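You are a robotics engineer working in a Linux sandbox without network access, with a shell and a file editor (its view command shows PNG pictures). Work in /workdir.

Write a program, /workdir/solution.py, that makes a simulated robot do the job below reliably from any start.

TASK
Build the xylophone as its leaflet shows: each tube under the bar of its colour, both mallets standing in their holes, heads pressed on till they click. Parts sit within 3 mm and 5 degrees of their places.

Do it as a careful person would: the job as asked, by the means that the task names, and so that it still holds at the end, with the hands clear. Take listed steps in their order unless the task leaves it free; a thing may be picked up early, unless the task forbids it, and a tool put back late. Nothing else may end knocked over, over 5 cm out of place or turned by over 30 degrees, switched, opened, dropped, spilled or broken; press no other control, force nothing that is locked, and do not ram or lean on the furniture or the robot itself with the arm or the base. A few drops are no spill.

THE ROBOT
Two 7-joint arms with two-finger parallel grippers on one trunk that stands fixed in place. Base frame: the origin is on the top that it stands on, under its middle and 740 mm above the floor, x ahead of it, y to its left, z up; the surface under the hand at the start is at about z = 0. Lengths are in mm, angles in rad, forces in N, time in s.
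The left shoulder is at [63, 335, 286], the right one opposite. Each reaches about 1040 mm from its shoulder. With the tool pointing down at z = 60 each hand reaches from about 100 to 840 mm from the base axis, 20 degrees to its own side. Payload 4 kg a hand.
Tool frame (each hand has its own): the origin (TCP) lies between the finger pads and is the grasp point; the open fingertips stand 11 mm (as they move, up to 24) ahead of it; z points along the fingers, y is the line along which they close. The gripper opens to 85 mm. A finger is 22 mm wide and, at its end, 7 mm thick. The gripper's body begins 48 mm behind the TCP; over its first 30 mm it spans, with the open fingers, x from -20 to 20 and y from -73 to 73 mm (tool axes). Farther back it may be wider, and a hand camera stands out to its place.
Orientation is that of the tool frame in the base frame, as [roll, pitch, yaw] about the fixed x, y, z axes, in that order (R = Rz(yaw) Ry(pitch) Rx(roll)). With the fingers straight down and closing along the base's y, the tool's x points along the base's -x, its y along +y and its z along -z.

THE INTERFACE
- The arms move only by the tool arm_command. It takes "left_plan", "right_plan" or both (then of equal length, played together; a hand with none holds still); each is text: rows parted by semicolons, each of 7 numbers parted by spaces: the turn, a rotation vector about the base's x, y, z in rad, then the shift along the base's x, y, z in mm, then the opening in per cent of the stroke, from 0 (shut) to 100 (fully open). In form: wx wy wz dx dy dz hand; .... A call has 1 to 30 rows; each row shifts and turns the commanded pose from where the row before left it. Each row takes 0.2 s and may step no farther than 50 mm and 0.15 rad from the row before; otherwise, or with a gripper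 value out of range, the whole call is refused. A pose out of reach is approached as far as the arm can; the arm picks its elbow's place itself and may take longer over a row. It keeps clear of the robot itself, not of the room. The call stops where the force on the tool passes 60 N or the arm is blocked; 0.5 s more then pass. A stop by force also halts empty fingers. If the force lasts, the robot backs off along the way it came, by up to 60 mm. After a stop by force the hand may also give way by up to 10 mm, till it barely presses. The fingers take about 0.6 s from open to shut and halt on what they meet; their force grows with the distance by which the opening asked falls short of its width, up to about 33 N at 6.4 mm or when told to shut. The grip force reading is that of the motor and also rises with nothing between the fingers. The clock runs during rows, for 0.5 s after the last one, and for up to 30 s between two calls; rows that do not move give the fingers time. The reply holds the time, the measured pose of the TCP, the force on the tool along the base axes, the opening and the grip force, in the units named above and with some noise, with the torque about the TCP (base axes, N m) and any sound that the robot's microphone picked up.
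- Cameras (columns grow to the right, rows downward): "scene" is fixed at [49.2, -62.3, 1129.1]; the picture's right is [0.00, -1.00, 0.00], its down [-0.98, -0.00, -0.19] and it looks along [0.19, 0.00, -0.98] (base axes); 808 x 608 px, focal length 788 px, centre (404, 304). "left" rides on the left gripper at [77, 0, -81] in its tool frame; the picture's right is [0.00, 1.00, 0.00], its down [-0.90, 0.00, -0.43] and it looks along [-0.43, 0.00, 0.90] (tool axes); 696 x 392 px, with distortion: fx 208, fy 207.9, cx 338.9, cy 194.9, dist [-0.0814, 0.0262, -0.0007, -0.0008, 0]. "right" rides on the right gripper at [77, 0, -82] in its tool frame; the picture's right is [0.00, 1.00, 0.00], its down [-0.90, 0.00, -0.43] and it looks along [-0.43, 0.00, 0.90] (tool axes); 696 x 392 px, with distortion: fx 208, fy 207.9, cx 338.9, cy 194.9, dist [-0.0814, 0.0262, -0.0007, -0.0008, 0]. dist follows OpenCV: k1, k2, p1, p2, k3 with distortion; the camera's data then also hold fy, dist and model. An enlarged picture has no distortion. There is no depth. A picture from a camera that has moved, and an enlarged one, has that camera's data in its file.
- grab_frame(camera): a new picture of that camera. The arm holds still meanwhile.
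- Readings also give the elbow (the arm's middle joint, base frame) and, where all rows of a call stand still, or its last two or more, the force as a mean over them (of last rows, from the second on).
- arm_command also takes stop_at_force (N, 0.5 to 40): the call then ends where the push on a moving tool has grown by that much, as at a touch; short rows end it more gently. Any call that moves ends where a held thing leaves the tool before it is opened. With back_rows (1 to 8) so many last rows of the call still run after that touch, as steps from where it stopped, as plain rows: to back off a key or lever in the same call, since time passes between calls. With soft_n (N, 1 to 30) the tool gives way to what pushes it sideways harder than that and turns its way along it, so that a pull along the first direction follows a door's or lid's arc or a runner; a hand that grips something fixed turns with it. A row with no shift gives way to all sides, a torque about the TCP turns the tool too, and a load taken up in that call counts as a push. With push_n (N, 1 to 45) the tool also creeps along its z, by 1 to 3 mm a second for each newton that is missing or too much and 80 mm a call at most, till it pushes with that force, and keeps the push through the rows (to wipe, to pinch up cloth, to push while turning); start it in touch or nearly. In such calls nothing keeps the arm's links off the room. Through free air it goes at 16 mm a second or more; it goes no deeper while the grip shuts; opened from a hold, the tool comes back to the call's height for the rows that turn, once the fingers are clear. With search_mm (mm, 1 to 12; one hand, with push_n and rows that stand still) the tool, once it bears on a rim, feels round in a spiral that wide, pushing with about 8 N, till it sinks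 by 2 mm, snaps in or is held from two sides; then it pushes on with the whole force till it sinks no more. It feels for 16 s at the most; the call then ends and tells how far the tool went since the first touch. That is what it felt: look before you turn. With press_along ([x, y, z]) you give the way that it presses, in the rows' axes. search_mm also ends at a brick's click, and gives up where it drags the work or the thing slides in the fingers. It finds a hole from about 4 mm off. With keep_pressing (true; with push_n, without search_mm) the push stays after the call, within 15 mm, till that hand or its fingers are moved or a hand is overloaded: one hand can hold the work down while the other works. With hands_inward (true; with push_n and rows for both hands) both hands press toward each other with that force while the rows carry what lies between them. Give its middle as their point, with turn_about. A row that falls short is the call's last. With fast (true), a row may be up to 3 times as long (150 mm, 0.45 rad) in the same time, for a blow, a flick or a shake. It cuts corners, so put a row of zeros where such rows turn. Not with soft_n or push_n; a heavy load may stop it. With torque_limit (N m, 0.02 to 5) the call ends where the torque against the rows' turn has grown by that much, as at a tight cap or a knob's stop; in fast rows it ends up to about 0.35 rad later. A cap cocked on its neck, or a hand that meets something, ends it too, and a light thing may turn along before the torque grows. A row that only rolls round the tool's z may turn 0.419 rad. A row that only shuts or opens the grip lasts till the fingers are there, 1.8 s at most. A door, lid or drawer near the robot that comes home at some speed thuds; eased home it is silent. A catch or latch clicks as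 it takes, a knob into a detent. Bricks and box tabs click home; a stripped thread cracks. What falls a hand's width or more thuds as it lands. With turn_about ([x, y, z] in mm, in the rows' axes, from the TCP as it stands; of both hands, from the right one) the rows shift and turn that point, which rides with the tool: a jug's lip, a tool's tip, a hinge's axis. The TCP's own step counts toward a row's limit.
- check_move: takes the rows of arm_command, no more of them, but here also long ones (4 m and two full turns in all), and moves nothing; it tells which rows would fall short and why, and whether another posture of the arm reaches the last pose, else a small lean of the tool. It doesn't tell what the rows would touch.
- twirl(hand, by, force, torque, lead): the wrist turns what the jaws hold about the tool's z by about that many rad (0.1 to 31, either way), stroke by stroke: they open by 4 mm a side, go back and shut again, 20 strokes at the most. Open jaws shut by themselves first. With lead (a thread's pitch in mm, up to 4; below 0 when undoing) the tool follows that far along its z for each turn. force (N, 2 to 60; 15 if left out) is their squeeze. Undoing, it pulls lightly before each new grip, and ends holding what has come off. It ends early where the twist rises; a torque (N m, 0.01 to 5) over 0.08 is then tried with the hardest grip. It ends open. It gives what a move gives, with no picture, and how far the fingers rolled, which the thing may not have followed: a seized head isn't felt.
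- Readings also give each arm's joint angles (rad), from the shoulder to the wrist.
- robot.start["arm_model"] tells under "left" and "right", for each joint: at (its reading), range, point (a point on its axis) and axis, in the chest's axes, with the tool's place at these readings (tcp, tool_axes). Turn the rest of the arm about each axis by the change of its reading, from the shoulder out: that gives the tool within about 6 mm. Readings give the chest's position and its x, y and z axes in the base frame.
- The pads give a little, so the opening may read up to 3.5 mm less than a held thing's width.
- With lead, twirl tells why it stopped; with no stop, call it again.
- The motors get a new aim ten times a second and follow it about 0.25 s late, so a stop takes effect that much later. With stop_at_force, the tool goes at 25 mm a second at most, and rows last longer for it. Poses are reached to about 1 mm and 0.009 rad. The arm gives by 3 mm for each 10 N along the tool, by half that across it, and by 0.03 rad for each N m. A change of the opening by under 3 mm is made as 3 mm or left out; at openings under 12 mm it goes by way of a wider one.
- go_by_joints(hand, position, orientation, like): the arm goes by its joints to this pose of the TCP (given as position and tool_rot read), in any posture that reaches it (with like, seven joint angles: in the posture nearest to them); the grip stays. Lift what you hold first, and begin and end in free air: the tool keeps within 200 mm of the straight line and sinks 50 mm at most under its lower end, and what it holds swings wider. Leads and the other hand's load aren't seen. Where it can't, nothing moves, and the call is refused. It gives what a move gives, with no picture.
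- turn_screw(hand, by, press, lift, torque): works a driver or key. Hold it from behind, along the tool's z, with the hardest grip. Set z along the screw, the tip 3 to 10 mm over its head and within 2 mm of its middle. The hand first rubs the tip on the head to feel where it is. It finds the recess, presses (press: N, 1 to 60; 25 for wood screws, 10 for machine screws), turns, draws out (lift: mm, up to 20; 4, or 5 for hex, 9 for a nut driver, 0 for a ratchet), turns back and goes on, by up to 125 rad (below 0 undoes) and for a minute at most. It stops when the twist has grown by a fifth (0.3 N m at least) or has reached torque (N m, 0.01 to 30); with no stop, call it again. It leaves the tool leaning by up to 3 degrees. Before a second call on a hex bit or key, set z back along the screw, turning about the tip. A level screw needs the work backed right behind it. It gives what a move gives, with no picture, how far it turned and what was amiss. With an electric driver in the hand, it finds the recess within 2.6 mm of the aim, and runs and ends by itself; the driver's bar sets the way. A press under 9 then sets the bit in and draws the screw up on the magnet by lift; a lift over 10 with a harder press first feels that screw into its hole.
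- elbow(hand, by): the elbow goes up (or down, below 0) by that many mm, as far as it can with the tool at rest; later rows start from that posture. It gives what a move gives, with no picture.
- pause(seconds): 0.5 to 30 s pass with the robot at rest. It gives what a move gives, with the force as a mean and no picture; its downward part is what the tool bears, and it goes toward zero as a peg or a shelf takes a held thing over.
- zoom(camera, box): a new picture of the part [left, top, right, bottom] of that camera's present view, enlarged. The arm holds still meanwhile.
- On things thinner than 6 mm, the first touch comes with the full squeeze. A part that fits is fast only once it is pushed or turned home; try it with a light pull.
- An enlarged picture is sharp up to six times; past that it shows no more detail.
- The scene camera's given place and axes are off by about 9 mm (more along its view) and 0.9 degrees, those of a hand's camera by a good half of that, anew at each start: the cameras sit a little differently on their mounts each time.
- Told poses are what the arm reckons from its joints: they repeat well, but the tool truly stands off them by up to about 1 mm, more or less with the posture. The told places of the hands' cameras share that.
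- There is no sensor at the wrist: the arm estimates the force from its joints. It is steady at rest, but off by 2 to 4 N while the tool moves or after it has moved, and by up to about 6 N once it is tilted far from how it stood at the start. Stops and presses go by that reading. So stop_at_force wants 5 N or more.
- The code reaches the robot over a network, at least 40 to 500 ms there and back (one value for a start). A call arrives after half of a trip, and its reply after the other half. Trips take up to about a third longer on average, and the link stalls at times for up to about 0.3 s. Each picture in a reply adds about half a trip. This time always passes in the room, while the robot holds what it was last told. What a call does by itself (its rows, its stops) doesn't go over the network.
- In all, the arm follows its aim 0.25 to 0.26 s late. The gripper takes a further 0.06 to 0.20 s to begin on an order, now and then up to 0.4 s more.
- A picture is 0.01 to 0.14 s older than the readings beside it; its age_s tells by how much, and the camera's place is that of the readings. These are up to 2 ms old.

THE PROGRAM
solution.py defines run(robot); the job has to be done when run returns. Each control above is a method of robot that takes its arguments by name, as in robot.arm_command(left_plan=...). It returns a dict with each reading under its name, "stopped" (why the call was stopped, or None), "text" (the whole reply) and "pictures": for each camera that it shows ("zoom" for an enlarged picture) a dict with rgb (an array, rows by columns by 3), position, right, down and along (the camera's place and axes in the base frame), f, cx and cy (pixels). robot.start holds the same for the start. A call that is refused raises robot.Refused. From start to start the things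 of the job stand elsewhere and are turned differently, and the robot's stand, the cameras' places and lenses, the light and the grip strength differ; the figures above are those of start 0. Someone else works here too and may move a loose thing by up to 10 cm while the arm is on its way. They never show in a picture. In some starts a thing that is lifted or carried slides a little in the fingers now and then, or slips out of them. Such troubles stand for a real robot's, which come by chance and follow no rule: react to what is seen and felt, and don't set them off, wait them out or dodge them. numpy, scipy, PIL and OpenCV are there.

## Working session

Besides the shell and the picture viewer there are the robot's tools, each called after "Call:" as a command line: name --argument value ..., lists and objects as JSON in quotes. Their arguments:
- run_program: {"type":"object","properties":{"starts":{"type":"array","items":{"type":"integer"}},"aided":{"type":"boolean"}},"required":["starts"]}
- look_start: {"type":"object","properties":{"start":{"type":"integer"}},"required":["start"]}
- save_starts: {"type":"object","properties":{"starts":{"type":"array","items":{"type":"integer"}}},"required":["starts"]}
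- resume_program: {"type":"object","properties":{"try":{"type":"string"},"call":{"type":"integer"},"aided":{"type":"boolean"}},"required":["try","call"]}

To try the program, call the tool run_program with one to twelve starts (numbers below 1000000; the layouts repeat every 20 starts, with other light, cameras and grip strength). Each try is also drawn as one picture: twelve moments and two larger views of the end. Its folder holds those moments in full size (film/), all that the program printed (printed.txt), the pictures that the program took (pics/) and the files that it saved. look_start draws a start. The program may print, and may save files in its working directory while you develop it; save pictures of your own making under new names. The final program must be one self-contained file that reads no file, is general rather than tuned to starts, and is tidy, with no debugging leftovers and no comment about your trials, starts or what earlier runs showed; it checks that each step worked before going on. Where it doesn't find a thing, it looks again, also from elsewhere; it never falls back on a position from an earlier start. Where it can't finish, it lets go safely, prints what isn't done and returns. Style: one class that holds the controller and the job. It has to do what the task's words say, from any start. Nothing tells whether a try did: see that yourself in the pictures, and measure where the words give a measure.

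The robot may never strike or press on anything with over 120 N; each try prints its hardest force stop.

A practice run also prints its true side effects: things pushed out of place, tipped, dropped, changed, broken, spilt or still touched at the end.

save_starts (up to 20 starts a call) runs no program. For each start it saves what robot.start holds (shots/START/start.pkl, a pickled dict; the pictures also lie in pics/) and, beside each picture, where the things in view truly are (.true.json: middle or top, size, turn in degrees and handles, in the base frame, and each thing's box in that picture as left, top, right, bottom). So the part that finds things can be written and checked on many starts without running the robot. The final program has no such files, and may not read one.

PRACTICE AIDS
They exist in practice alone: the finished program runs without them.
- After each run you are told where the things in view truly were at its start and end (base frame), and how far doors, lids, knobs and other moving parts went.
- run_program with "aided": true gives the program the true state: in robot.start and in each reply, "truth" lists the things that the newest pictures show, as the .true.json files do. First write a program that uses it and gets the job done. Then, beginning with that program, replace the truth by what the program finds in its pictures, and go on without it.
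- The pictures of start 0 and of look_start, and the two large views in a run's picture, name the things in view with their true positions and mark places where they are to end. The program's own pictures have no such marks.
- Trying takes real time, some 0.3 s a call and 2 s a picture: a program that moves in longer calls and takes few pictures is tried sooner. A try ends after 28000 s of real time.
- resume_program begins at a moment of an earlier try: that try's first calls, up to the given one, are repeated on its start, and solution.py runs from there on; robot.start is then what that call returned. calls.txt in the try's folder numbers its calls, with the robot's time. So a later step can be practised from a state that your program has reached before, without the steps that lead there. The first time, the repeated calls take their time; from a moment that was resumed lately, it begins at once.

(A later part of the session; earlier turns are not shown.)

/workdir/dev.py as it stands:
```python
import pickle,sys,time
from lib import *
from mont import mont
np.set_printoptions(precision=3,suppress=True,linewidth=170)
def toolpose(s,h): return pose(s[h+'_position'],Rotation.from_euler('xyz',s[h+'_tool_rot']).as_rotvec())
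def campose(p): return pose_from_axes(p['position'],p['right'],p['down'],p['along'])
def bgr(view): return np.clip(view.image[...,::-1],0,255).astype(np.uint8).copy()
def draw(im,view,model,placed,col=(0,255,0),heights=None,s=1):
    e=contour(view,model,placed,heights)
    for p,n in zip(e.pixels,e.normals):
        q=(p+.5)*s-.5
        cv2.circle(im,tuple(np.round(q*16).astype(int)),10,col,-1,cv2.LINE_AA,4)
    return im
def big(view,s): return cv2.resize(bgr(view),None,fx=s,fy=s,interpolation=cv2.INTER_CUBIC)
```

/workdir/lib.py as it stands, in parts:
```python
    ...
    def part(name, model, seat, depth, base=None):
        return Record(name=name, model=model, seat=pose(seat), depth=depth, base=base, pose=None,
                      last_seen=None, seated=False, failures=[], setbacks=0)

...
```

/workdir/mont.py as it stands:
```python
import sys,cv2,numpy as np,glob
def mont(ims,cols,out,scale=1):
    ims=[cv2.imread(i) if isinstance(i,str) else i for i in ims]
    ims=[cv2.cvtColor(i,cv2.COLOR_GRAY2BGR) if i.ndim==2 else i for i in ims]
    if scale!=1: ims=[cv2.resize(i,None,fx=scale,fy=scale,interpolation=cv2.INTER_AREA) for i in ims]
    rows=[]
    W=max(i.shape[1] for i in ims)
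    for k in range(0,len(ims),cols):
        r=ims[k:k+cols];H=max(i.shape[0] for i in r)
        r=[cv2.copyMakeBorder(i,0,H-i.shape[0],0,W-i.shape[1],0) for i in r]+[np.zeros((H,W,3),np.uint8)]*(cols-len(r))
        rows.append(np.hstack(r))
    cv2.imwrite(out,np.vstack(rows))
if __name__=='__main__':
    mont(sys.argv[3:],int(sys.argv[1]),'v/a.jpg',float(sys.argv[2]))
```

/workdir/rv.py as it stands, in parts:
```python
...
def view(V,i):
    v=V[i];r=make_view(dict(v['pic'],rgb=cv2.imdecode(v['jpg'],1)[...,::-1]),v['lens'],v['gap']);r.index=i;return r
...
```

```bash
cd /workdir && sed -n '780,940p' runs/017_start207/log.txt | grep -v "> find_parts\|> plan\|< plan" | sed 's/  */ /g; s/, / /g' | cut -c1-230
```

```text
 639.6 > insert first head
 639.6 > travel <365.4 -170.8 287.9|45 24>
 639.6 #348 arm l 30 [330.0 -175.6 267.1] F [-1.6 -0.4 -0.6] gap 24.4 q 0.8 0.6 -0.2 1.3 -0.2 1.2 -0.6 
 646.7 #349 arm l 10 [364.8 -171.1 288.2] F [-0.4 -0.4 -1.1] gap 24.4 q 0.8 0.7 0.0 1.1 -0.5 1.4 -1.5 
 649.4 TRUE mallet head [361.0 -175.0 268.0] -30.0 0
 649.4 fit measure_grip head view96 at [ 361. -176. 256.2] d [0. 0. 0.] [-0.3 0.3 0. ] agree 0.76 0.61
 649.4 fit measure_grip head view96 at [ 361.5 -175.6 256.7] d [-0.008 0.01 0. ] [0.2 0.7 0.5] agree 0.77 0.62
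 649.4 fit measure_grip head view96 at [ 362.6 -174.4 257.4] d [-0.045 0.047 0. ] [0. 0.5 0.8] agree 0.73 0.63
 649.4 fit measure_grip head view96 at [ 360.6 -176.4 256.4] d [ 0.037 -0.036 -0. ] [0.6 1.2 0.2] agree 0.75 0.62
 649.4 fit measure_grip head view96 at [ 363.8 -173.3 257.7] d [-0.052 0.053 0. ] [-0.1 0.3 0.6] agree 0.86 0.49
 649.4 fit measure_grip head view96 at [ 359.1 -178.3 255.8] d [ 0.032 -0.032 -0. ] [ 0.5 0.7 -0.6] agree 0.62 0.57
 649.4 fit follow_stick stick view96 at [ 361.1 -175.1 31. ] d [ 0.003 -0.001 -0. ] [0. 0.1 0. ] agree 0.80 0.28
 649.4 #351 arm l 3 [364.8 -171.5 263.3] F [-0.6 -2.4 1.1] gap 24.4 q 0.8 0.7 0.0 1.1 -0.5 1.4 -1.5 
 651.3 TRUE mallet stick [296.0 -176.0 116.0] 175.0 0
 651.3 TRUE mallet head [362.0 -175.0 243.0] -30.0 0
 651.3 fit measure_grip head view97 at [ 361.5 -176.3 231.5] d [0. 0. 0.] [-0. 0. 0.] agree 0.76 0.64
 651.3 fit measure_grip head view97 at [ 361.9 -176. 231.9] d [-0.011 0.011 0. ] [0.4 0.4 0.5] agree 0.79 0.64
 651.3 fit measure_grip head view97 at [ 363.4 -174.5 232.8] d [-0.038 0.04 0. ] [0.6 0.6 1. ] agree 0.72 0.63
 651.3 fit measure_grip head view97 at [ 361.3 -176.7 231.6] d [ 0.043 -0.041 -0. ] [1. 1. 0.2] agree 0.78 0.62
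 651.3 fit measure_grip head view97 at [ 364.1 -173.8 233.1] d [-0.086 0.085 0. ] [-0.1 -0.1 0.8] agree 0.65 0.65
 651.3 fit measure_grip head view97 at [ 359.4 -178.5 231.1] d [ 0.024 -0.023 -0. ] [ 0.6 0.6 -0.5] agree 0.60 0.53
 651.3 fit follow_stick stick view97 at [ 361.1 -175.1 31. ] d [ 0. 0.001 -0. ] [ 0. -0. 0.] agree 0.93 0.23
 651.3 > enter first head <365.6 -171.7 232.9|45 24> 0
 651.3 #353 arm l 3 [364.8 -172.1 237.2] F [0.2 -0.5 1.0] gap 24.4 q 0.8 0.7 0.0 1.2 -0.5 1.3 -1.5 
 653.2 #354 arm l 2 [364.8 -172.1 237.3] F [0.1 -0.5 1.0] gap 24.4 q 0.8 0.7 0.0 1.2 -0.5 1.3 -1.5 
 654.3 #355 arm l 2 [366.1 -172.2 237.0] F [-0.5 -0.2 1.2] gap 24.4 q 0.8 0.7 0.0 1.2 -0.5 1.3 -1.5 
 655.4 #356 arm l 6 {'stop_at_force': 8.0} [366.1 -172.7 232.7] F [0.7 -0.5 2.3] gap 24.4 q 0.8 0.7 0.0 1.2 -0.5 1.3 -1.4 stopped in row 6 (left hand): 
 657.6 < enter False
 657.6 #357 arm l 2 [365.8 -171.4 240.3] F [0.1 -1.3 -0.5] gap 24.4 q 0.8 0.7 0.0 1.2 -0.5 1.3 -1.5 
 658.9 #358 arm l 3 [365.3 -171.4 262.2] F [0.2 -1.5 -0.5] gap 24.4 q 0.8 0.7 0.0 1.1 -0.5 1.4 -1.5 
 660.2 TRUE mallet head [362.0 -175.0 242.0] -30.0 0
 660.2 fit measure_grip head view98 at [ 362.4 -176. 230.4] d [0.001 0.001 0. ] [ 0. -0. 0.] agree 0.75 0.64
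 660.2 fit measure_grip head view98 at [ 362.9 -175.5 230.9] d [-0.007 0.009 0. ] [0.6 0.5 0.5] agree 0.75 0.63
 660.2 fit measure_grip head view98 at [ 364.3 -174.1 231.7] d [-0.039 0.039 0. ] [0.6 0.6 1. ] agree 0.73 0.65
 660.2 fit measure_grip head view98 at [ 362.2 -176.3 230.5] d [ 0.042 -0.041 -0. ] [1.1 1. 0.2] agree 0.76 0.62
 660.2 fit measure_grip head view98 at [ 365.2 -173.2 232.2] d [-0.076 0.074 0. ] [0.2 0.1 1. ] agree 0.63 0.66
 660.2 fit measure_grip head view98 at [ 360.5 -178. 230. ] d [ 0.033 -0.033 -0. ] [ 0.8 0.8 -0.4] agree 0.61 0.53
 660.2 fit follow_stick stick view98 at [ 361.1 -175.2 31. ] d [-0. 0.002 -0. ] [-0. -0. 0.] agree 0.92 0.23
 660.2 > enter first head <365.8 -171.7 232.9|45 24> 0
 660.2 #360 arm l 3 [365.5 -171.6 236.2] F [-0.4 0.2 -0.2] gap 24.4 q 0.8 0.7 0.0 1.2 -0.5 1.3 -1.5 
 661.9 #361 arm l 6 {'stop_at_force': 8.0} [365.7 -172.0 228.1] F [-1.1 -1.2 3.4] gap 24.4 q 0.8 0.7 0.0 1.2 -0.5 1.3 -1.4 
 663.9 < enter True
 663.9 > press <365.6 -171.1 219.4|45 24>
 663.9 #362 arm l 2 [366.0 -170.9 228.1] F [-1.0 -1.5 1.7] gap 24.4 q 0.8 0.7 0.0 1.2 -0.5 1.3 -1.4 
 665.0 #363 arm l 13 {'stop_at_force': 12} [366.4 -171.2 222.8] F [-0.6 0.1 -1.3] gap 24.4 q 0.8 0.7 0.0 1.2 -0.5 1.3 -1.4 heard: snap | stopped in row 10 (left hand): 
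 665.0 keys {'stopped': "stopped in row 10 (left hand): the force on the tool changed by as much as was asked; the commanded pose now lies on the row's line as far along as the tool got" 'clock': 667.6 'heard': 'snap' 'stopped in 
 667.6 #364 arm l 13 {'stop_at_force': 22} [365.5 -173.8 219.2] F [-0.3 0.6 0.9] gap 24.4 q 0.8 0.7 0.0 1.2 -0.5 1.2 -1.4 stopped in row 13 (left hand): 
 671.1 #365 arm l 2 [366.2 -171.4 219.2] F [-0.3 0.0 -0.2] gap 24.4 q 0.8 0.7 0.0 1.2 -0.5 1.2 -1.4 
 672.2 #366 arm l 2 [366.2 -171.4 219.2] F [0.0 -0.2 -0.2] gap 24.4 q 0.8 0.7 0.0 1.2 -0.5 1.2 -1.4 
 673.3 #367 arm l 2 [365.4 -170.9 219.5] F [0.4 -0.6 -1.1] gap 24.4 q 0.8 0.7 0.0 1.2 -0.5 1.2 -1.4 
 674.4 < press True
 674.4 > stand_upright first head
 674.4 > let_go 37.00
 674.4 #368 arm l 1 [365.4 -170.9 219.4] F [0.5 -0.4 -1.3] gap 37.2 q 0.8 0.7 0.0 1.2 -0.5 1.2 -1.4 
 675.7 #369 arm l 4 [365.5 -170.2 243.9] F [0.8 -0.2 -1.8] gap 37.2 q 0.8 0.7 0.0 1.2 -0.5 1.3 -1.5 
 677.2 #370 arm l 4 [365.9 -169.5 313.9] F [-0.4 -0.6 -0.7] gap 37.2 q 0.8 0.6 0.0 1.0 -0.4 1.5 -1.5 
 678.7 TRUE mallet stick [360.0 -175.0 116.0] 139.0 0
 678.7 TRUE mallet head [360.0 -175.0 199.0] -30.0 1
 678.7 fit stand_upright head view99 at [ 360.5 -175.5 187.5] d [ 0.002 -0.004 0. ] [-0.6 -0.3 0. ] agree 0.74 1.00
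 678.7 > choose [second head]
 678.7 < choose second head
 678.7 > take second head
 678.7 > travel <226.6 -288.2 151.7|30 25>
 678.7 #373 arm l 10 [226.6 -288.4 151.4] F [-0.7 0.4 0.3] gap 85.3 q 1.1 0.9 -0.1 1.1 -0.4 1.2 -1.5 
 686.1 < find_parts [second head]
 686.1 #375 arm l 6 [226.6 -288.7 61.5] F [0.6 0.6 -0.5] gap 45.1 q 1.1 1.0 -0.1 1.1 -0.4 1.0 -1.4 
 688.4 fit confirm head view101 at [ 221.6 -292.3 0. ] d [-0. 0. 0.001] [ 0. -0.4 0. ] agree 0.74 1.00
 688.4 #377 arm l 7 {'stop_at_force': 8.0} [227.5 -289.3 31.3] F [0.0 -1.4 -1.0] gap 45.1 q 1.1 1.1 -0.1 1.1 -0.4 1.0 -1.4 
 690.9 fit confirm head view102 at [ 221.1 -292.7 0. ] d [-0. 0. 0.002] [-0.5 -0.4 0. ] agree 0.78 1.00
 690.9 #379 arm l 1 [227.5 -289.3 31.8] F [0.2 -1.3 -0.3] gap 24.8 q 1.1 1.1 -0.1 1.1 -0.4 1.0 -1.4 
 692.6 #380 arm l 4 [227.9 -289.2 71.8] F [-0.6 -1.0 -1.6] gap 24.8 q 1.1 1.0 -0.1 1.1 -0.4 1.0 -1.4 
 694.2 < take {hand=left take={tool=<227.1 -288.7 31.7|29 25> width=25.00 gap=45.00 room=0.00 cost=0.27} leave={tool=<292.6 -171.1 219.2|135 24> goal=<297.1 -175.6 187.5|0 57> drop=0 cost=0.57} cost=1.47}
 694.2 > insert second head
 694.2 > travel <292.0 -170.5 287.8|135 24>
 694.2 #382 arm l 30 [265.5 -220.3 189.8] F [-1.5 -0.8 -0.8] gap 24.8 q 0.9 0.6 -0.5 1.5 0.3 0.8 0.6 
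 701.2 #383 arm l 22 [292.4 -171.7 287.1] F [-0.3 -0.1 -0.7] gap 24.8 q 0.6 0.5 -0.9 1.6 0.8 1.0 2.1 
 706.4 TRUE mallet head [298.0 -176.0 267.0] 62.0 0
 706.4 fit measure_grip head view103 at [ 297.8 -176.8 255.1] d [-0. 0. -0.] [-0.3 -0.3 0. ] agree 0.30 0.66
 706.4 fit measure_grip head view103 at [ 297.9 -176.9 255.9] d [-0.007 -0.005 0. ] [-0.1 -0.4 0.8] agree 0.45 0.47
 706.4 fit measure_grip head view103 at [ 296.5 -175.5 256.4] d [-0.019 -0.017 0. ] [-0.2 -0.3 1.2] agree 0.44 0.63
 706.4 fit measure_grip head view103 at [ 299.1 -177.8 255.7] d [ 0.017 0.017 -0. ] [-0.2 -0. 0.5] agree 0.41 0.46
 706.4 fit measure_grip head view103 at [ 295.8 -174.7 255.5] d [-0.008 -0.008 0. ] [ 0.5 -0.9 -0.2] agree 0.63 0.51
 706.4 fit measure_grip head view103 at [ 300.5 -179. 255.6] d [ 0.011 0.011 -0. ] [-0.2 0.2 0.2] agree 0.35 0.43
 706.4 fit follow_stick stick view103 at [ 297.1 -175.4 31. ] d [ 0.006 -0.001 -0. ] [0. 0.1 0. ] agree 0.88 0.28
 706.4 > travel <307.3 -169.9 285.5|30 38>
 706.4 #386 arm l 30 [300.1 -172.1 274.3] F [0.8 -1.8 -0.1] gap 24.8 q 0.6 0.6 -0.4 1.3 -0.2 1.2 -0.1 
 714.0 #387 arm l 15 [307.6 -170.7 285.7] F [0.9 -0.9 -0.9] gap 24.8 q 0.7 0.7 -0.2 1.1 -0.5 1.5 -1.3 
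 717.7 TRUE mallet head [298.0 -176.0 269.0] -44.0 16
 717.7 fit measure_grip head view104 at [ 298.4 -177.1 256.1] d [-0. -0. -0.] [-0. 0.1 0. ] agree 0.46 0.51
 717.7 fit measure_grip head view104 at [ 297.9 -177.3 256.4] d [ 0.011 -0.019 -0. ] [-0.4 -0.1 0.3] agree 0.63 0.51
 717.7 fit measure_grip head view104 at [ 299.8 -176.2 256.5] d [-0.009 0.016 0. ] [-0.2 0.1 0.4] agree 0.62 0.51
 717.7 fit measure_grip head view104 at [ 296. -178.4 257.2] d [-0.013 0.025 -0. ] [-0.8 -0.3 1. ] agree 0.78 0.38
 717.7 fit measure_grip head view104 at [ 301.1 -175.6 255.7] d [-0.017 0.03 0. ] [-0.6 -0.3 -0.7] agree 0.61 0.51
 717.7 fit measure_grip head view104 at [ 295.1 -178.9 257.7] d [ 0.004 -0.008 0. ] [-0. 0.2 1. ] agree 0.85 0.35
 717.7 fit follow_stick stick view104 at [ 297.2 -175.4 31. ] d [ 0.002 -0.003 0. ] [0.1 0. 0. ] agree 0.93 0.19
 717.7 #389 arm l 3 [303.8 -173.4 262.5] F [-0.6 -1.8 -0.6] gap 24.8 q 0.8 0.7 -0.1 1.1 -0.4 1.4 -1.4 
 719.5 TRUE mallet head [299.0 -176.0 246.0] -43.0 5
 719.5 fit measure_grip head view105 at [ 297.6 -178.4 231.5] d [-0.002 -0.001 0. ] [ 0.2 -0.3 -0. ] agree 0.40 0.68
 719.5 fit measure_grip head view105 at [ 296.6 -178.7 232.3] d [-0.018 0.033 -0. ] [-0.8 -0.7 0.8] agree 0.57 0.47
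 719.5 fit measure_grip head view105 at [ 297.1 -178.3 231.3] d [-0.016 0.025 -0. ] [-1.8 -1.1 -0.2] agree 0.30 0.72
 719.5 fit measure_grip head view105 at [ 296.6 -178.2 233.5] d [ 0.003 -0.007 0. ] [0.7 0.7 1.8] agree 0.72 0.38
 719.5 fit measure_grip head view105 at [ 299.9 -177.2 232.1] d [-0.015 0.025 0. ] [-0.6 -0.9 0.3] agree 0.53 0.48
 719.5 fit measure_grip head view105 at [ 296.1 -178.5 233.6] d [ 0.043 -0.074 -0. ] [1.8 1.3 1.5] agree 0.60 0.38
 719.5 fit follow_stick stick view105 at [ 297.2 -175.5 31. ] d [-0.002 0.001 0. ] [-0. -0.1 -0. ] agree 0.95 0.23
 719.5 > enter second head <302.0 -174.4 230.6|30 18> 0
 719.5 #391 arm l 3 [301.8 -174.7 234.5] F [0.2 -0.7 0.3] gap 24.4 q 0.9 0.7 -0.1 1.2 -0.3 1.3 -1.4 
 721.3 #392 arm l 6 {'stop_at_force': 8.0} [302.3 -175.2 227.5] F [-0.1 -1.0 6.1] gap 24.4 q 0.9 0.7 -0.1 1.2 -0.3 1.3 -1.4 
 723.2 < enter True
 723.2 > press <302.4 -173.3 217.1|30 18>
 723.2 #393 arm l 2 [302.0 -173.4 227.7] F [2.2 -1.8 2.8] gap 24.4 q 0.9 0.7 -0.1 1.2 -0.3 1.3 -1.4 
 724.3 #394 arm l 12 {'stop_at_force': 12} [303.2 -174.0 227.8] F [0.2 -0.8 0.9] gap 24.4 q 0.9 0.7 -0.1 1.2 -0.3 1.3 -1.4 stopped in row 6 (left hand): 
 726.4 #395 arm l 13 {'stop_at_force': 17} [302.1 -174.3 227.7] F [-1.4 -1.0 1.2] gap 24.4 q 0.9 0.7 -0.1 1.2 -0.3 1.3 -1.4 stopped in row 8 (left hand): 
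 728.6 #396 arm l 13 {'stop_at_force': 22} [302.8 -174.2 227.8] F [-0.4 0.3 0.6] gap 24.4 q 0.9 0.7 -0.1 1.2 -0.3 1.3 -1.4 stopped in row 11 (left hand): 
 731.5 #397 arm l 13 {'stop_at_force': 27} [303.7 -174.4 227.6] F [-0.2 -0.6 2.3] gap 24.4 q 0.9 0.7 -0.1 1.2 -0.3 1.3 -1.4 stopped in row 12 (left hand): 
 734.6 #398 arm l 13 {'stop_at_force': 32} [302.0 -175.9 226.6] F [0.1 -0.1 33.2] gap 24.4 q 0.9 0.7 -0.1 1.2 -0.3 1.3 -1.4 
 737.9 #399 arm l 13 {'stop_at_force': 38} [304.9 -168.1 180.7] F [4.1 1.4 3.7] gap 23.9 q 0.9 0.7 -0.1 1.3 -0.3 1.2 -1.4 
 741.2 #400 arm l 2 [302.1 -171.3 179.6] F [4.4 4.9 -0.1] gap 23.9 q 0.9 0.7 -0.1 1.3 -0.3 1.2 -1.4 
 742.3 #401 arm l 2 [302.5 -172.3 179.6] F [3.3 4.9 0.3] gap 23.9 q 0.9 0.7 -0.1 1.3 -0.3 1.2 -1.4 
 743.4 #402 arm l 2 [302.2 -172.7 180.0] F [3.6 4.6 -0.3] gap 23.9 q 0.9 0.7 -0.1 1.3 -0.3 1.2 -1.4 
 744.5 #403 arm l 2 [302.4 -172.6 180.5] F [3.6 4.7 -0.2] gap 23.9 q 0.9 0.7 -0.1 1.3 -0.3 1.2 -1.4 
 745.7 < press False
 745.7 > stand_upright second head
 745.7 > let_go 37.00
 745.7 #404 arm l 1 [302.7 -172.7 180.9] F [0.1 -1.4 -0.9] gap 36.8 q 0.9 0.7 -0.1 1.3 -0.3 1.2 -1.4 
 747.2 #405 arm l 4 [298.4 -175.2 206.6] F [-0.6 -1.0 -1.7] gap 36.8 q 0.9 0.7 -0.1 1.3 -0.3 1.2 -1.4 
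 748.7 #406 arm l 4 [295.9 -177.2 277.6] F [-1.3 -1.6 -0.1] gap 36.8 q 0.9 0.6 -0.1 1.1 -0.3 1.4 -1.4 
 750.3 TRUE red resonator tube [336.0 43.0 51.0] -129.0 0
 750.3 TRUE red-dot bar [336.0 43.0 100.0] 88.0 0
 750.3 TRUE orange resonator tube [334.0 0.0 55.0] -47.0 0
 750.3 TRUE orange-dot bar [334.0 0.0 100.0] 88.0 0
 750.3 TRUE yellow resonator tube [332.0 -41.0 59.0] -1.0 0
 750.3 TRUE yellow-dot bar [333.0 -41.0 100.0] -93.0 0
 750.3 TRUE green resonator tube [330.0 -83.0 64.0] 98.0 0
 750.3 TRUE green-dot bar [332.0 -84.0 100.0] -92.0 0
 750.3 TRUE blue resonator tube [329.0 -126.0 67.0] -170.0 0
 750.3 TRUE blue-dot bar [329.0 -125.0 100.0] 88.0 0
 750.3 TRUE mallet stick [294.0 -177.0 116.0] 170.0 2
 750.3 TRUE mallet stick [360.0 -178.0 116.0] 137.0 0
 750.3 TRUE mallet head [359.0 -178.0 199.0] -32.0 1
 750.3 TRUE mallet head [304.0 -160.0 88.0] -51.0 89
 750.3 TRUE xylophone frame [332.0 -62.0 57.0] -92.0 0
 750.3 fit stand_upright head view106 at [ 297.4 -175.3 187.5] d [-0.002 0.002 0. ] [0.3 0.2 0. ] agree 0.09 1.00
 750.3 !! stand_upright RuntimeError('the mallet is not seen standing')
 750.3 !! insert RuntimeError('the mallet is not seen standing')
 750.3 > travel <150.0 650.0 400.0|74 0>
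 750.3 #409 arm l 30 [147.4 649.0 400.6] F [0.4 -0.2 -1.4] gap 36.8 q -0.5 0.0 0.9 1.5 -0.0 1.6 0.1 
 757.6 #410 arm l 1 [147.7 648.8 400.6] F [0.2 -0.2 -1.2] gap 36.8 q -0.5 0.0 0.9 1.5 -0.0 1.6 0.1 
 758.5 end 1175.4345862865448 130.563554279 107
```

```bash
cd /workdir && python vw.py 017_start207 97 103 104 105 && cat vw.py rv.py
```

```text
"""python vw.py run_dir idx... : montage of logged views with fitted edges"""
import sys,pickle,cv2,numpy as np
from mont import mont
def load(d): return pickle.load(open(d+'/views.pkl','rb'))
if __name__=='__main__':
    import glob
    d=glob.glob('runs/*'+sys.argv[1])[-1] if not sys.argv[1].startswith('runs') else sys.argv[1]
    V,F=load(d);ims=[];args=sys.argv[2:];raw='raw' in args;big='big' in args
    for i in [int(a) for a in args if a.lstrip('-').isdigit()]:
        i%=len(V);im=cv2.imdecode(V[i]['jpg'],1)
        if big: im=cv2.resize(im,None,fx=2,fy=2,interpolation=cv2.INTER_CUBIC)
        s=2 if big else 1
        for k,f in enumerate([f for f in F if f[0]==i]):
            if raw: break
            for p in f[6]: cv2.circle(im,tuple(np.round(((p+.5)*s-.5)*16).astype(int)),12,[(0,255,0),(255,0,255),(0,255,255),(255,255,0)][k%4],-1,cv2.LINE_AA,4)
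        cv2.putText(im,str(i),(5,20),0,.7,(0,0,255),2);ims.append(im)
    mont(ims,1 if big else 2,'v/a.jpg')
from dev import *
import glob,types
def run_dir(n): return sorted(glob.glob('runs/*'+n))[-1]
def load(n): return pickle.load(open(run_dir(n)+'/views.pkl','rb'))
def view(V,i):
    v=V[i];r=make_view(dict(v['pic'],rgb=cv2.imdecode(v['jpg'],1)[...,::-1]),v['lens'],v['gap']);r.index=i;return r
def model_of(kind,colour):
    return FRAME if kind=='frame' else [p.model for s in kit() for p in s if p.model.kind==kind and p.model.colour==colour][0]
def snap(n,clock):
    S=[pickle.loads(s) for s in pickle.load(open(run_dir(n)+'/snaps.pkl','rb'))]
    s=min(S,key=lambda s:abs(s['clock']-clock));j=XylophoneBuilder.__new__(XylophoneBuilder);vars(j).update(s);return j
```

View /workdir/v/a.jpg

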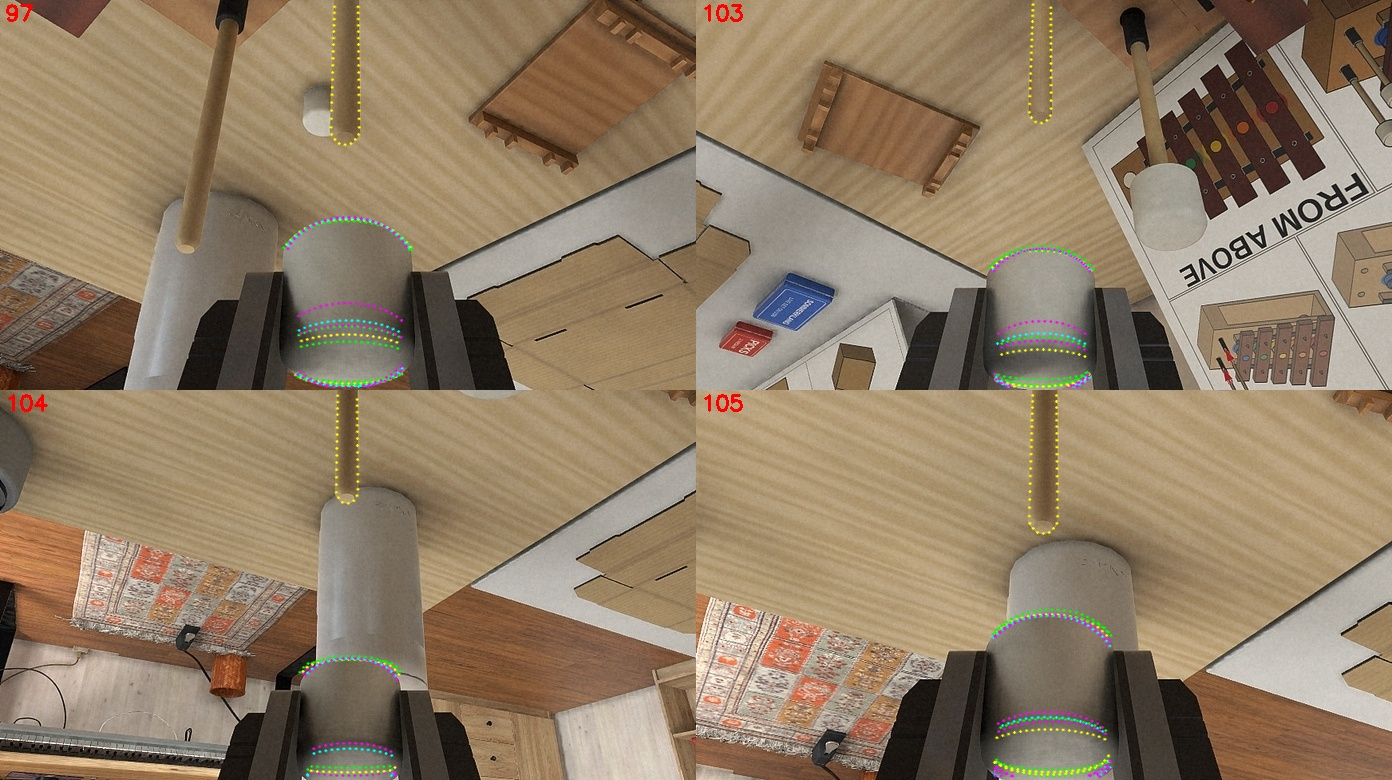

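```bash
cd /workdir && cat > t25.py <<'EOF'
# how parts truly sit in the fingers at the first measure after a take
import glob,re,sys,numpy as np,collections
rows=collections.defaultdict(list)
for d in sorted(glob.glob('runs/01[3-9]_start*')+glob.glob('runs/02*_start*')):
    L=open(d+'/log.txt').read().split('\n');part=None;first=False;tr={}
    for i,l in enumerate(L):
        m=re.search(r'> insert (\w+) (\w+)',l)
        if m: part=m.groups();first=True;tr=[]
        m=re.search(r'TRUE (.*?) \[(.*?)\] (\S+) (\S+)',l)
        if m and first: tr.append((m[1],np.array(eval(m[2])),m[3],m[4]))
        m=re.search(r'fit measure_grip (\w+) view(\d+) at \[(.*?)\] d \[(.*?)\] \[(.*?)\] agree (\S+) (\S+)',l)
        if m and first:
            first=False;at=np.array(m[3].split(),float);dd=np.array(m[5].split(),float)
            c=[t for t in tr if part[1] in t[0] and np.linalg.norm((t[1]-at)[:2])<30 and t[1][2]>90]
            if not c: continue
            t=c[-1];rows[part[1]].append((d[5:],part[0],int(m[2]),t[1]-at,t[3],float(m[6])))
for k,r in rows.items():
    off=np.array([x[3] for x in r]);print(k,len(r))
    for x in r:
        med=np.median([y[3][2] for y in r if y[1]==x[1]]);e=x[3]-(0,0,med)
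        if np.linalg.norm(e)>2.4 or float(x[4] if x[4]!='None' else 0)>2.5: print('   ',x[0],x[1],x[2],e.round(1),'tilt',x[4],'agree',x[5])
EOF
python t25.py
```

```text
tube 238
    013_start122 red 41 [-0.3  0.1  2.5] tilt 0 agree 0.39
    014_start145 blue 17 [-2.5  0.1 -0.1] tilt 1 agree 0.44
    014_start149 orange 32 [-0.1 -3.4  0.3] tilt 1 agree 0.9
    014_start153 red 38 [ 0.1 -0.5  2.9] tilt 0 agree 0.4
    015_start160 blue 17 [ 2.9 -1.4  0.1] tilt 0 agree 0.32
    015_start160 yellow 29 [ 2.3 -2.9  0.1] tilt 0 agree 0.32
    015_start160 orange 35 [ 2.9 -2.5 -0.5] tilt 0 agree 0.42
    015_start162 blue 17 [-2.6 -0.4 -0.4] tilt 1 agree 0.54
    015_start162 green 23 [-2.5  0.4 -0.2] tilt 0 agree 0.7
    015_start169 green 23 [ 2.1 -2.   0.1] tilt 1 agree 0.55
    015_start176 red 41 [ 0.5 -2.7 -0.1] tilt 0 agree 0.45
    016_start181 blue 17 [-5.4  1.   0.6] tilt 1 agree 0.23
    016_start181 yellow 28 [-2.5  1.7 -0.2] tilt 0 agree 0.41
    016_start181 red 45 [-1.9  2.5 -0.4] tilt 0 agree 0.3
    016_start181 green 51 [-1.3  2.9  0.3] tilt 0 agree 0.37
    016_start183 green 23 [-3.7 -0.7  0.5] tilt 0 agree 0.43
    016_start185 blue 17 [-2.2  2.  -0.4] tilt 0 agree 0.5
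    016_start187 yellow 29 [ 1.6  2.7 -0.3] tilt 0 agree 0.63
    016_start187 orange 35 [-0.2  4.  -1.1] tilt 1 agree 0.5
    016_start190 green 23 [-1.7 -2.1 -0.3] tilt 1 agree 0.99
    016_start195 yellow 28 [ 2.9 -0.9  0.4] tilt 0 agree 0.83
    016_start195 blue 46 [ 1.2 -0.1 -0.5] tilt 6 agree 0.74
    017_start200 blue 17 [-2.1  3.3  0.1] tilt 1 agree 0.35
    017_start200 green 27 [-1.6  2.5 -0.7] tilt 0 agree 0.48
    017_start200 yellow 37 [-1.5  3.1  0. ] tilt 0 agree 0.31
    017_start200 orange 47 [-1.3  2.3 -0.1] tilt 0 agree 0.38
    017_start205 green 22 [ 2.5  0.  -0.8] tilt 0 agree 0.64
    017_start207 yellow 29 [-0.1 -0.3  3.7] tilt 0 agree 0.15
    017_start216 red 41 [ 0.1 -3.3 -0.4] tilt 1 agree 0.45
    017_start219 yellow 29 [2.5 1.6 0.7] tilt 1 agree 0.76
bar 225
    013_start122 yellow 62 [2.6 0.  0.7] tilt 0 agree 0.83
    013_start122 green 68 [ 2.8 -0.9  0.2] tilt 0 agree 0.83
    013_start122 blue 78 [ 1.   1.8 -3. ] tilt 1 agree 0.29
    013_start131 yellow 63 [-1.4  0.8 -2.6] tilt 0 agree 0.66
    013_start134 yellow 73 [3.2 0.9 0.1] tilt 0 agree 0.54
    013_start135 yellow 59 [ 4.7  1.  -0.6] tilt 0 agree 0.52
    013_start135 green 66 [ 2.5  0.7 -0.3] tilt 0 agree 0.76
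    013_start139 orange 53 [-1.1 -3.7 -9.1] tilt 7 agree 0.19
    013_start139 yellow 57 [-1.8 -1.6 -0.4] tilt 0 agree 0.89
    013_start139 green 63 [-0.9 -0.2 -2.6] tilt 0 agree 0.71
    013_start139 blue 69 [-1.7 -1.9 -3.1] tilt 1 agree 0.69
    013_start147 orange 53 [-0.6  0.  -3.3] tilt 0 agree 0.4
    014_start143 orange 53 [-0.2  2.5  0. ] tilt 0 agree 0.82
    014_start145 blue 72 [-3.1 -0.7 -0.3] tilt 0 agree 0.46
    014_start148 green 63 [-0.3 -0.2 -2.5] tilt 0 agree 0.66
    014_start149 yellow 63 [ 2.4 -0.9  0.8] tilt 0 agree 0.62
    014_start149 blue 79 [ 2.5 -0.3  0.7] tilt 0 agree 0.74
    014_start153 yellow 63 [-1.4 -0.7 -2.6] tilt 0 agree 0.83
    015_start160 yellow 61 [ 4.3  0.3 -0.3] tilt 0 agree 0.53
    015_start160 green 68 [ 3.9 -0.1  0. ] tilt 0 agree 0.46
    015_start160 blue 75 [3.7 0.5 0.3] tilt 0 agree 0.47
    015_start162 blue 75 [-3.  -0.2  0.4] tilt 0 agree 0.8
    015_start162 yellow 82 [-2.7 -1.  -1.8] tilt 0 agree 0.86
    015_start162 green 89 [-3.3 -0.6  1.1] tilt 0 agree 0.31
    015_start169 green 67 [ 3.8 -0.7 -4.5] tilt 4 agree 0.48
    015_start169 blue 75 [ 3.9 -1.   0.5] tilt 0 agree 0.6
    015_start169 yellow 82 [2.7 0.2 0. ] tilt 0 agree 0.56
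    015_start172 green 68 [ 2.1  1.5 -0.2] tilt 0 agree 0.67
    015_start173 orange 57 [5.5 1.5 0.3] tilt 0 agree 0.45
    015_start173 yellow 65 [2.1 1.5 0.6] tilt 0 agree 0.91
    015_start173 green 72 [ 2.6  1.3 -0.1] tilt 0 agree 0.85
    015_start174 yellow 62 [3.  0.2 0.7] tilt 0 agree 0.54
    015_start174 blue 88 [-0.4 -0.4 -0.7] tilt 4 agree 0.74
    016_start181 orange 61 [-3.   1.3  0.7] tilt 0 agree 0.46
    016_start181 red 69 [-2.1  1.3  0.2] tilt 0 agree 0.53
    016_start181 yellow 76 [-3.5  0.9  0.4] tilt 0 agree 0.56
    016_start181 blue 90 [-3.4  1.   0.4] tilt 0 agree 0.52
    016_start187 yellow 60 [ 4.9  0.1 -0.4] tilt 1 agree 0.61
    016_start187 green 89 [ 5.9  1.  -0.9] tilt 0 agree 0.49
    016_start187 blue 97 [ 6.2  0.4 -0.9] tilt 1 agree 0.4
    016_start187 red 105 [ 4.8  0.2 -0.5] tilt 0 agree 0.59
    016_start191 red 91 [0.5 0.  0.1] tilt 180 agree 0.44
    016_start195 green 73 [3.1 0.9 0. ] tilt 1 agree 0.82
    016_start197 orange 87 [2.9 0.  0. ] tilt 0 agree 0.53
    017_start200 yellow 118 [-1.7  0.9  2.3] tilt 2 agree 0.36
    017_start200 green 129 [-3.3  0.4 -0.6] tilt 0 agree 0.5
    017_start201 red 75 [-1.4  1.6  1.7] tilt 179 agree 0.36
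    017_start201 green 95 [-3.1  0.6 -0.3] tilt 0 agree 0.48
    017_start201 blue 102 [-1.9 -0.1 -3.1] tilt 0 agree 0.78
    017_start201 orange 115 [4.1 0.  4.3] tilt 2 agree 0.38
    017_start201 blue 125 [ 0.1 -0.1 -3.9] tilt 2 agree 0.23
    017_start205 red 58 [ 1.   1.1 -0.5] tilt 4 agree 0.93
    017_start205 yellow 71 [2.6 0.6 0.1] tilt 1 agree 0.83
    017_start205 green 78 [ 2.8  1.  -0.5] tilt 0 agree 0.56
    017_start205 blue 85 [2.3 0.8 0.5] tilt 0 agree 0.84
    017_start205 orange 92 [2.3 0.9 0.3] tilt 0 agree 0.41
    017_start207 blue 75 [-0.8 -0.1 -3.9] tilt 1 agree 0.34
    017_start213 green 70 [ 0.9 -2.3  0. ] tilt 0 agree 0.98
    017_start213 blue 77 [ 0.1 -2.4  0.8] tilt 0 agree 0.96
    017_start213 red 84 [ 1.9 -2.3  0.5] tilt 0 agree 0.89
    017_start215 yellow 63 [ 2.9 -0.2  0.4] tilt 0 agree 0.62
    017_start216 yellow 88 [-0.7  1.  -2.3] tilt 0 agree 0.67
    017_start219 orange 58 [2.2 1.5 2.2] tilt 177 agree 0.52
stick 95
    014_start143 mallet 93 [ 0.7 -2.6 -0.9] tilt 2 agree 0.96
    014_start143 mallet 97 [ 1.1 -2.7 -1.1] tilt 2 agree 0.99
    014_start143 mallet 101 [ 1.2 -2.6 -0.7] tilt 2 agree 0.98
    014_start143 mallet 105 [ 0.9 -2.2 -0.7] tilt 3 agree 0.99
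    015_start162 second 103 [-0.7  2.4  0.4] tilt 0 agree 1.0
    015_start173 first 97 [-2.2  0.3 -1. ] tilt 0 agree 0.96
    015_start173 second 134 [-2.7  0.3 -1. ] tilt 1 agree 0.97
    015_start173 second 149 [-2.3  0.3 -0.8] tilt 1 agree 0.96
head 71
    013_start122 mallet 110 [-1.8 -1.9 -2.4] tilt 2 agree 0.77
    013_start122 mallet 114 [-1.8 -1.3 -2.1] tilt 2 agree 0.76
    013_start122 mallet 118 [-1.8 -1.6 -2. ] tilt 2 agree 0.74
    015_start176 second 105 [-4.2  2.8 -0.2] tilt 0 agree 0.64
    017_start213 first 123 [-1.5 -2.7 -0.1] tilt 0 agree 0.58
    017_start213 second 129 [-1.2 -2.4 -0.7] tilt 0 agree 0.54
    017_start216 second 115 [-5.4  4.  -0.2] tilt 0 agree 0.4
```

```bash
cd /workdir && awk '/> take second head/{f=1} f' runs/017_start216/log.txt | grep -v "> find_parts\|> plan\|< plan" | sed 's/  */ /g; s/, / /g' | cut -c1-190 | head -64; python vw.py 017_start216 113 114 115 116
```

```text
 730.5 > take second head
 730.5 > travel <263.2 -421.0 149.5|-119 39>
 730.5 #414 arm r 20 [263.0 -421.3 149.6] F [0.7 -0.2 0.5] gap 85.1 q -1.2 0.4 0.1 2.3 -0.7 1.0 -0.4 
 739.5 < find_parts [second head]
 739.5 #416 arm r 6 [260.1 -421.0 58.9] F [0.7 0.6 1.9] gap 32.3 q -1.2 0.7 -0.0 2.4 -0.8 0.7 -0.1 
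 741.8 fit confirm head view113 at [ 264.3 -413.6 -0. ] d [-0. -0. 0.001] [-0.8 -0.9 -0. ] agree 0.82 1.00
 741.8 #418 arm r 7 {'stop_at_force': 8.0} [259.6 -422.1 29.7] F [0.6 0.9 1.6] gap 32.3 q -1.3 0.8 -0.1 2.4 -0.9 0.6 0.0 
 744.4 fit confirm head view114 at [ 262.1 -416.8 -0. ] d [-0. 0. 0.001] [-2.2 -3.2 -0. ] agree 0.87 0.98
 744.4 #420 arm r 1 [259.5 -422.1 29.9] F [0.5 0.8 1.5] gap 24.9 q -1.3 0.8 -0.1 2.4 -0.9 0.6 0.0 
 746.0 #421 arm r 4 [259.5 -422.2 69.8] F [0.0 -0.5 0.0] gap 24.9 q -1.2 0.7 -0.0 2.4 -0.8 0.8 -0.1 
 747.5 < take {hand=right take={tool=<260.3 -421.2 29.5|-119 40> width=25.00 gap=32.00 room=1.40 cost=2.06} leave={tool=<355.2 -480.8 217.0|-29 40> goal=<346.8 -476.0 187.5|0 57> drop=0 cost
 747.5 > insert second head
 747.5 > travel <351.9 -478.9 285.9|-29 39>
 747.5 #423 arm r 20 [352.3 -479.0 285.2] F [-0.2 -0.4 1.4] gap 24.9 q -0.6 0.6 -0.3 1.3 0.1 1.9 -0.1 
 752.6 TRUE mallet head [342.0 -472.0 267.0] 81.0 0
 752.6 fit measure_grip head view115 at [ 347.4 -476. 255.3] d [-0.001 0. 0. ] [0. 0. 0.] agree 0.40 0.53
 752.6 fit measure_grip head view115 at [ 346.2 -475.8 255.8] d [-0.017 -0.029 -0. ] [-1.3 0.3 0.5] agree 0.83 0.45
 752.6 fit measure_grip head view115 at [ 347.6 -476.6 256.2] d [ 0.02 0.036 -0.001] [-1.4 0.3 0.1] agree 0.87 0.54
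 752.6 fit measure_grip head view115 at [ 345.6 -475.2 256.8] d [-0.017 -0.031 -0. ] [-0.1 -0.1 2.1] agree 0.80 0.29
 752.6 fit measure_grip head view115 at [ 350.9 -478. 256.2] d [ 0.012 0.021 -0. ] [ 0.2 -0.1 -1. ] agree 0.75 0.53
 752.6 fit measure_grip head view115 at [ 344.8 -474.6 257.2] d [-0.038 -0.066 -0. ] [ 1. -0.6 2.8] agree 0.73 0.33
 752.6 fit follow_stick stick view115 at [ 346.9 -476. 31. ] d [-0.001 -0.005 -0. ] [ 0.1 -0. 0. ] agree 0.97 0.20
 752.6 #425 arm r 3 [353.0 -479.1 259.8] F [-0.1 -1.4 2.4] gap 24.9 q -0.6 0.7 -0.3 1.4 0.1 1.9 -0.1 
 754.4 TRUE mallet head [342.0 -472.0 242.0] 81.0 2
 754.4 fit measure_grip head view116 at [ 345.8 -475.4 230.8] d [-0. 0. -0.] [-0. -0.1 -0. ] agree 0.76 0.52
 754.4 fit measure_grip head view116 at [ 345.3 -475.2 230.6] d [-0.006 -0.011 -0. ] [-0.6 0.2 -0.2] agree 0.78 0.52
 754.4 fit measure_grip head view116 at [ 348.2 -477.5 231.1] d [-0.008 -0.011 -0.001] [ 0.8 -1.2 -0.2] agree 0.78 0.53
 754.4 fit measure_grip head view116 at [ 344. -474.1 230.3] d [-0.043 -0.077 0. ] [-0.1 0.3 -0.1] agree 0.81 0.52
 754.4 fit measure_grip head view116 at [ 348.7 -477.6 230.6] d [ 0.003 0.007 -0.001] [-0.4 -0.4 -1.7] agree 0.66 0.54
 754.4 fit measure_grip head view116 at [ 343.1 -473.4 231.8] d [-0.02 -0.036 -0. ] [ 0.8 -0.1 1.6] agree 0.74 0.35
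 754.4 fit follow_stick stick view116 at [ 346.8 -475.9 31. ] d [0.004 0.007 0. ] [-0.1 0.1 -0. ] agree 0.81 0.13
 754.4 > enter second head <354.3 -480.0 230.2|-29 41> 0
 754.4 #427 arm r 3 [354.5 -480.1 234.1] F [-0.1 0.1 1.8] gap 24.9 q -0.6 0.7 -0.2 1.4 0.1 1.8 -0.1 
 756.5 #428 arm r 6 {'stop_at_force': 8.0} [354.9 -480.0 231.0] F [-0.1 -0.3 3.6] gap 24.9 q -0.6 0.7 -0.2 1.4 0.1 1.8 -0.1 stopped in row 5 (right hand): 
 758.3 < enter False
 758.3 #429 arm r 2 [354.9 -480.2 237.4] F [-0.1 -0.8 -0.1] gap 24.9 q -0.6 0.7 -0.2 1.4 0.1 1.8 -0.1 
 759.4 #430 arm r 3 [354.1 -480.0 259.9] F [-2.1 -0.1 -0.7] gap 24.9 q -0.6 0.7 -0.2 1.4 0.1 1.9 -0.1 
 760.7 TRUE mallet head [343.0 -473.0 242.0] 82.0 2
 760.7 fit measure_grip head view117 at [ 346.9 -476.6 230.6] d [ 0. -0. 0.] [ 0. 0.1 -0. ] agree 0.81 0.53
 760.7 fit measure_grip head view117 at [ 346.1 -476.2 230.4] d [-0.003 -0.005 0. ] [-0.7 0.5 -0.2] agree 0.78 0.52
 760.7 fit measure_grip head view117 at [ 349.2 -478.5 231. ] d [ 0. 0.002 -0. ] [ 0.7 -0.9 -0.1] agree 0.80 0.52
 760.7 fit measure_grip head view117 at [ 344.7 -475.2 230.1] d [-0.038 -0.068 0. ] [-0.5 0.5 -0.2] agree 0.79 0.52
 760.7 fit measure_grip head view117 at [ 350.2 -478.3 230.5] d [ 0.005 0.01 -0. ] [ 0. 0.2 -1.6] agree 0.66 0.53
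 760.7 fit measure_grip head view117 at [ 344.5 -475.1 231.6] d [-0.029 -0.052 0. ] [ 1.1 -0.4 1.6] agree 0.79 0.34
 760.7 fit follow_stick stick view117 at [ 346.8 -475.9 31. ] d [ 0.001 -0.001 -0. ] [0. 0. 0.] agree 0.80 0.13
 760.7 > enter second head <354.1 -480.2 230.2|-29 41> 0
 760.7 #432 arm r 3 [353.6 -480.0 233.8] F [-0.6 -0.3 1.4] gap 24.9 q -0.6 0.7 -0.2 1.4 0.1 1.8 -0.1 
 762.5 #433 arm r 6 {'stop_at_force': 8.0} [354.3 -480.1 230.8] F [-0.4 -1.0 2.5] gap 24.9 q -0.6 0.7 -0.2 1.4 0.1 1.8 -0.1 stopped in row 5 (right hand): 
 764.2 < enter False
 764.2 #434 arm r 2 [354.0 -480.6 237.7] F [-0.9 -0.8 -0.9] gap 24.9 q -0.6 0.7 -0.2 1.4 0.1 1.8 -0.1 
 765.4 #435 arm r 3 [354.0 -480.4 260.0] F [-1.0 0.0 0.1] gap 24.9 q -0.6 0.7 -0.2 1.4 0.1 1.9 -0.1 
 766.6 TRUE mallet head [343.0 -474.0 242.0] 81.0 2
 766.6 fit measure_grip head view118 at [ 346.8 -476.6 230.7] d [ 0. -0. -0.] [-0. -0. -0.] agree 0.82 0.53
 766.6 fit measure_grip head view118 at [ 346.2 -476.2 230.5] d [-0.004 -0.008 -0. ] [-0.7 0.3 -0.2] agree 0.80 0.52
 766.6 fit measure_grip head view118 at [ 349.3 -478.7 231.1] d [-0.005 -0.007 -0.001] [ 0.9 -1.2 -0.2] agree 0.79 0.52
 766.6 fit measure_grip head view118 at [ 345. -475.4 230.3] d [-0.044 -0.078 0. ] [-0.1 0.2 -0.1] agree 0.81 0.52
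 766.6 fit measure_grip head view118 at [ 349.2 -478.2 230.6] d [ 0.01 0.019 -0. ] [-0.9 0.2 -1.6] agree 0.65 0.54
 766.6 fit measure_grip head view118 at [ 344.7 -474.9 231.8] d [-0.029 -0.054 -0. ] [ 1.3 -0.3 1.6] agree 0.76 0.34
 766.6 fit follow_stick stick view118 at [ 346.8 -475.9 31. ] d [0. 0.001 0. ] [-0. 0. 0.] agree 0.83 0.13
 766.6 > enter second head <353.6 -481.4 230.2|-29 41> 0
 766.6 #437 arm r 3 [353.0 -480.9 234.1] F [0.4 -0.7 1.5] gap 24.9 q -0.6 0.7 -0.2 1.4 0.1 1.8 -0.1 
 768.4 #438 arm r 2 [353.7 -482.0 234.0] F [0.3 -0.3 1.2] gap 24.9 q -0.6 0.7 -0.2 1.4 0.1 1.8 -0.1 
 769.5 #439 arm r 6 {'stop_at_force': 8.0} [353.5 -481.7 230.8] F [0.2 -0.5 3.2] gap 24.9 q -0.6 0.7 -0.2 1.4 0.1 1.8 -0.1 stopped in row 5 (right hand): 
 771.3 < enter False
```

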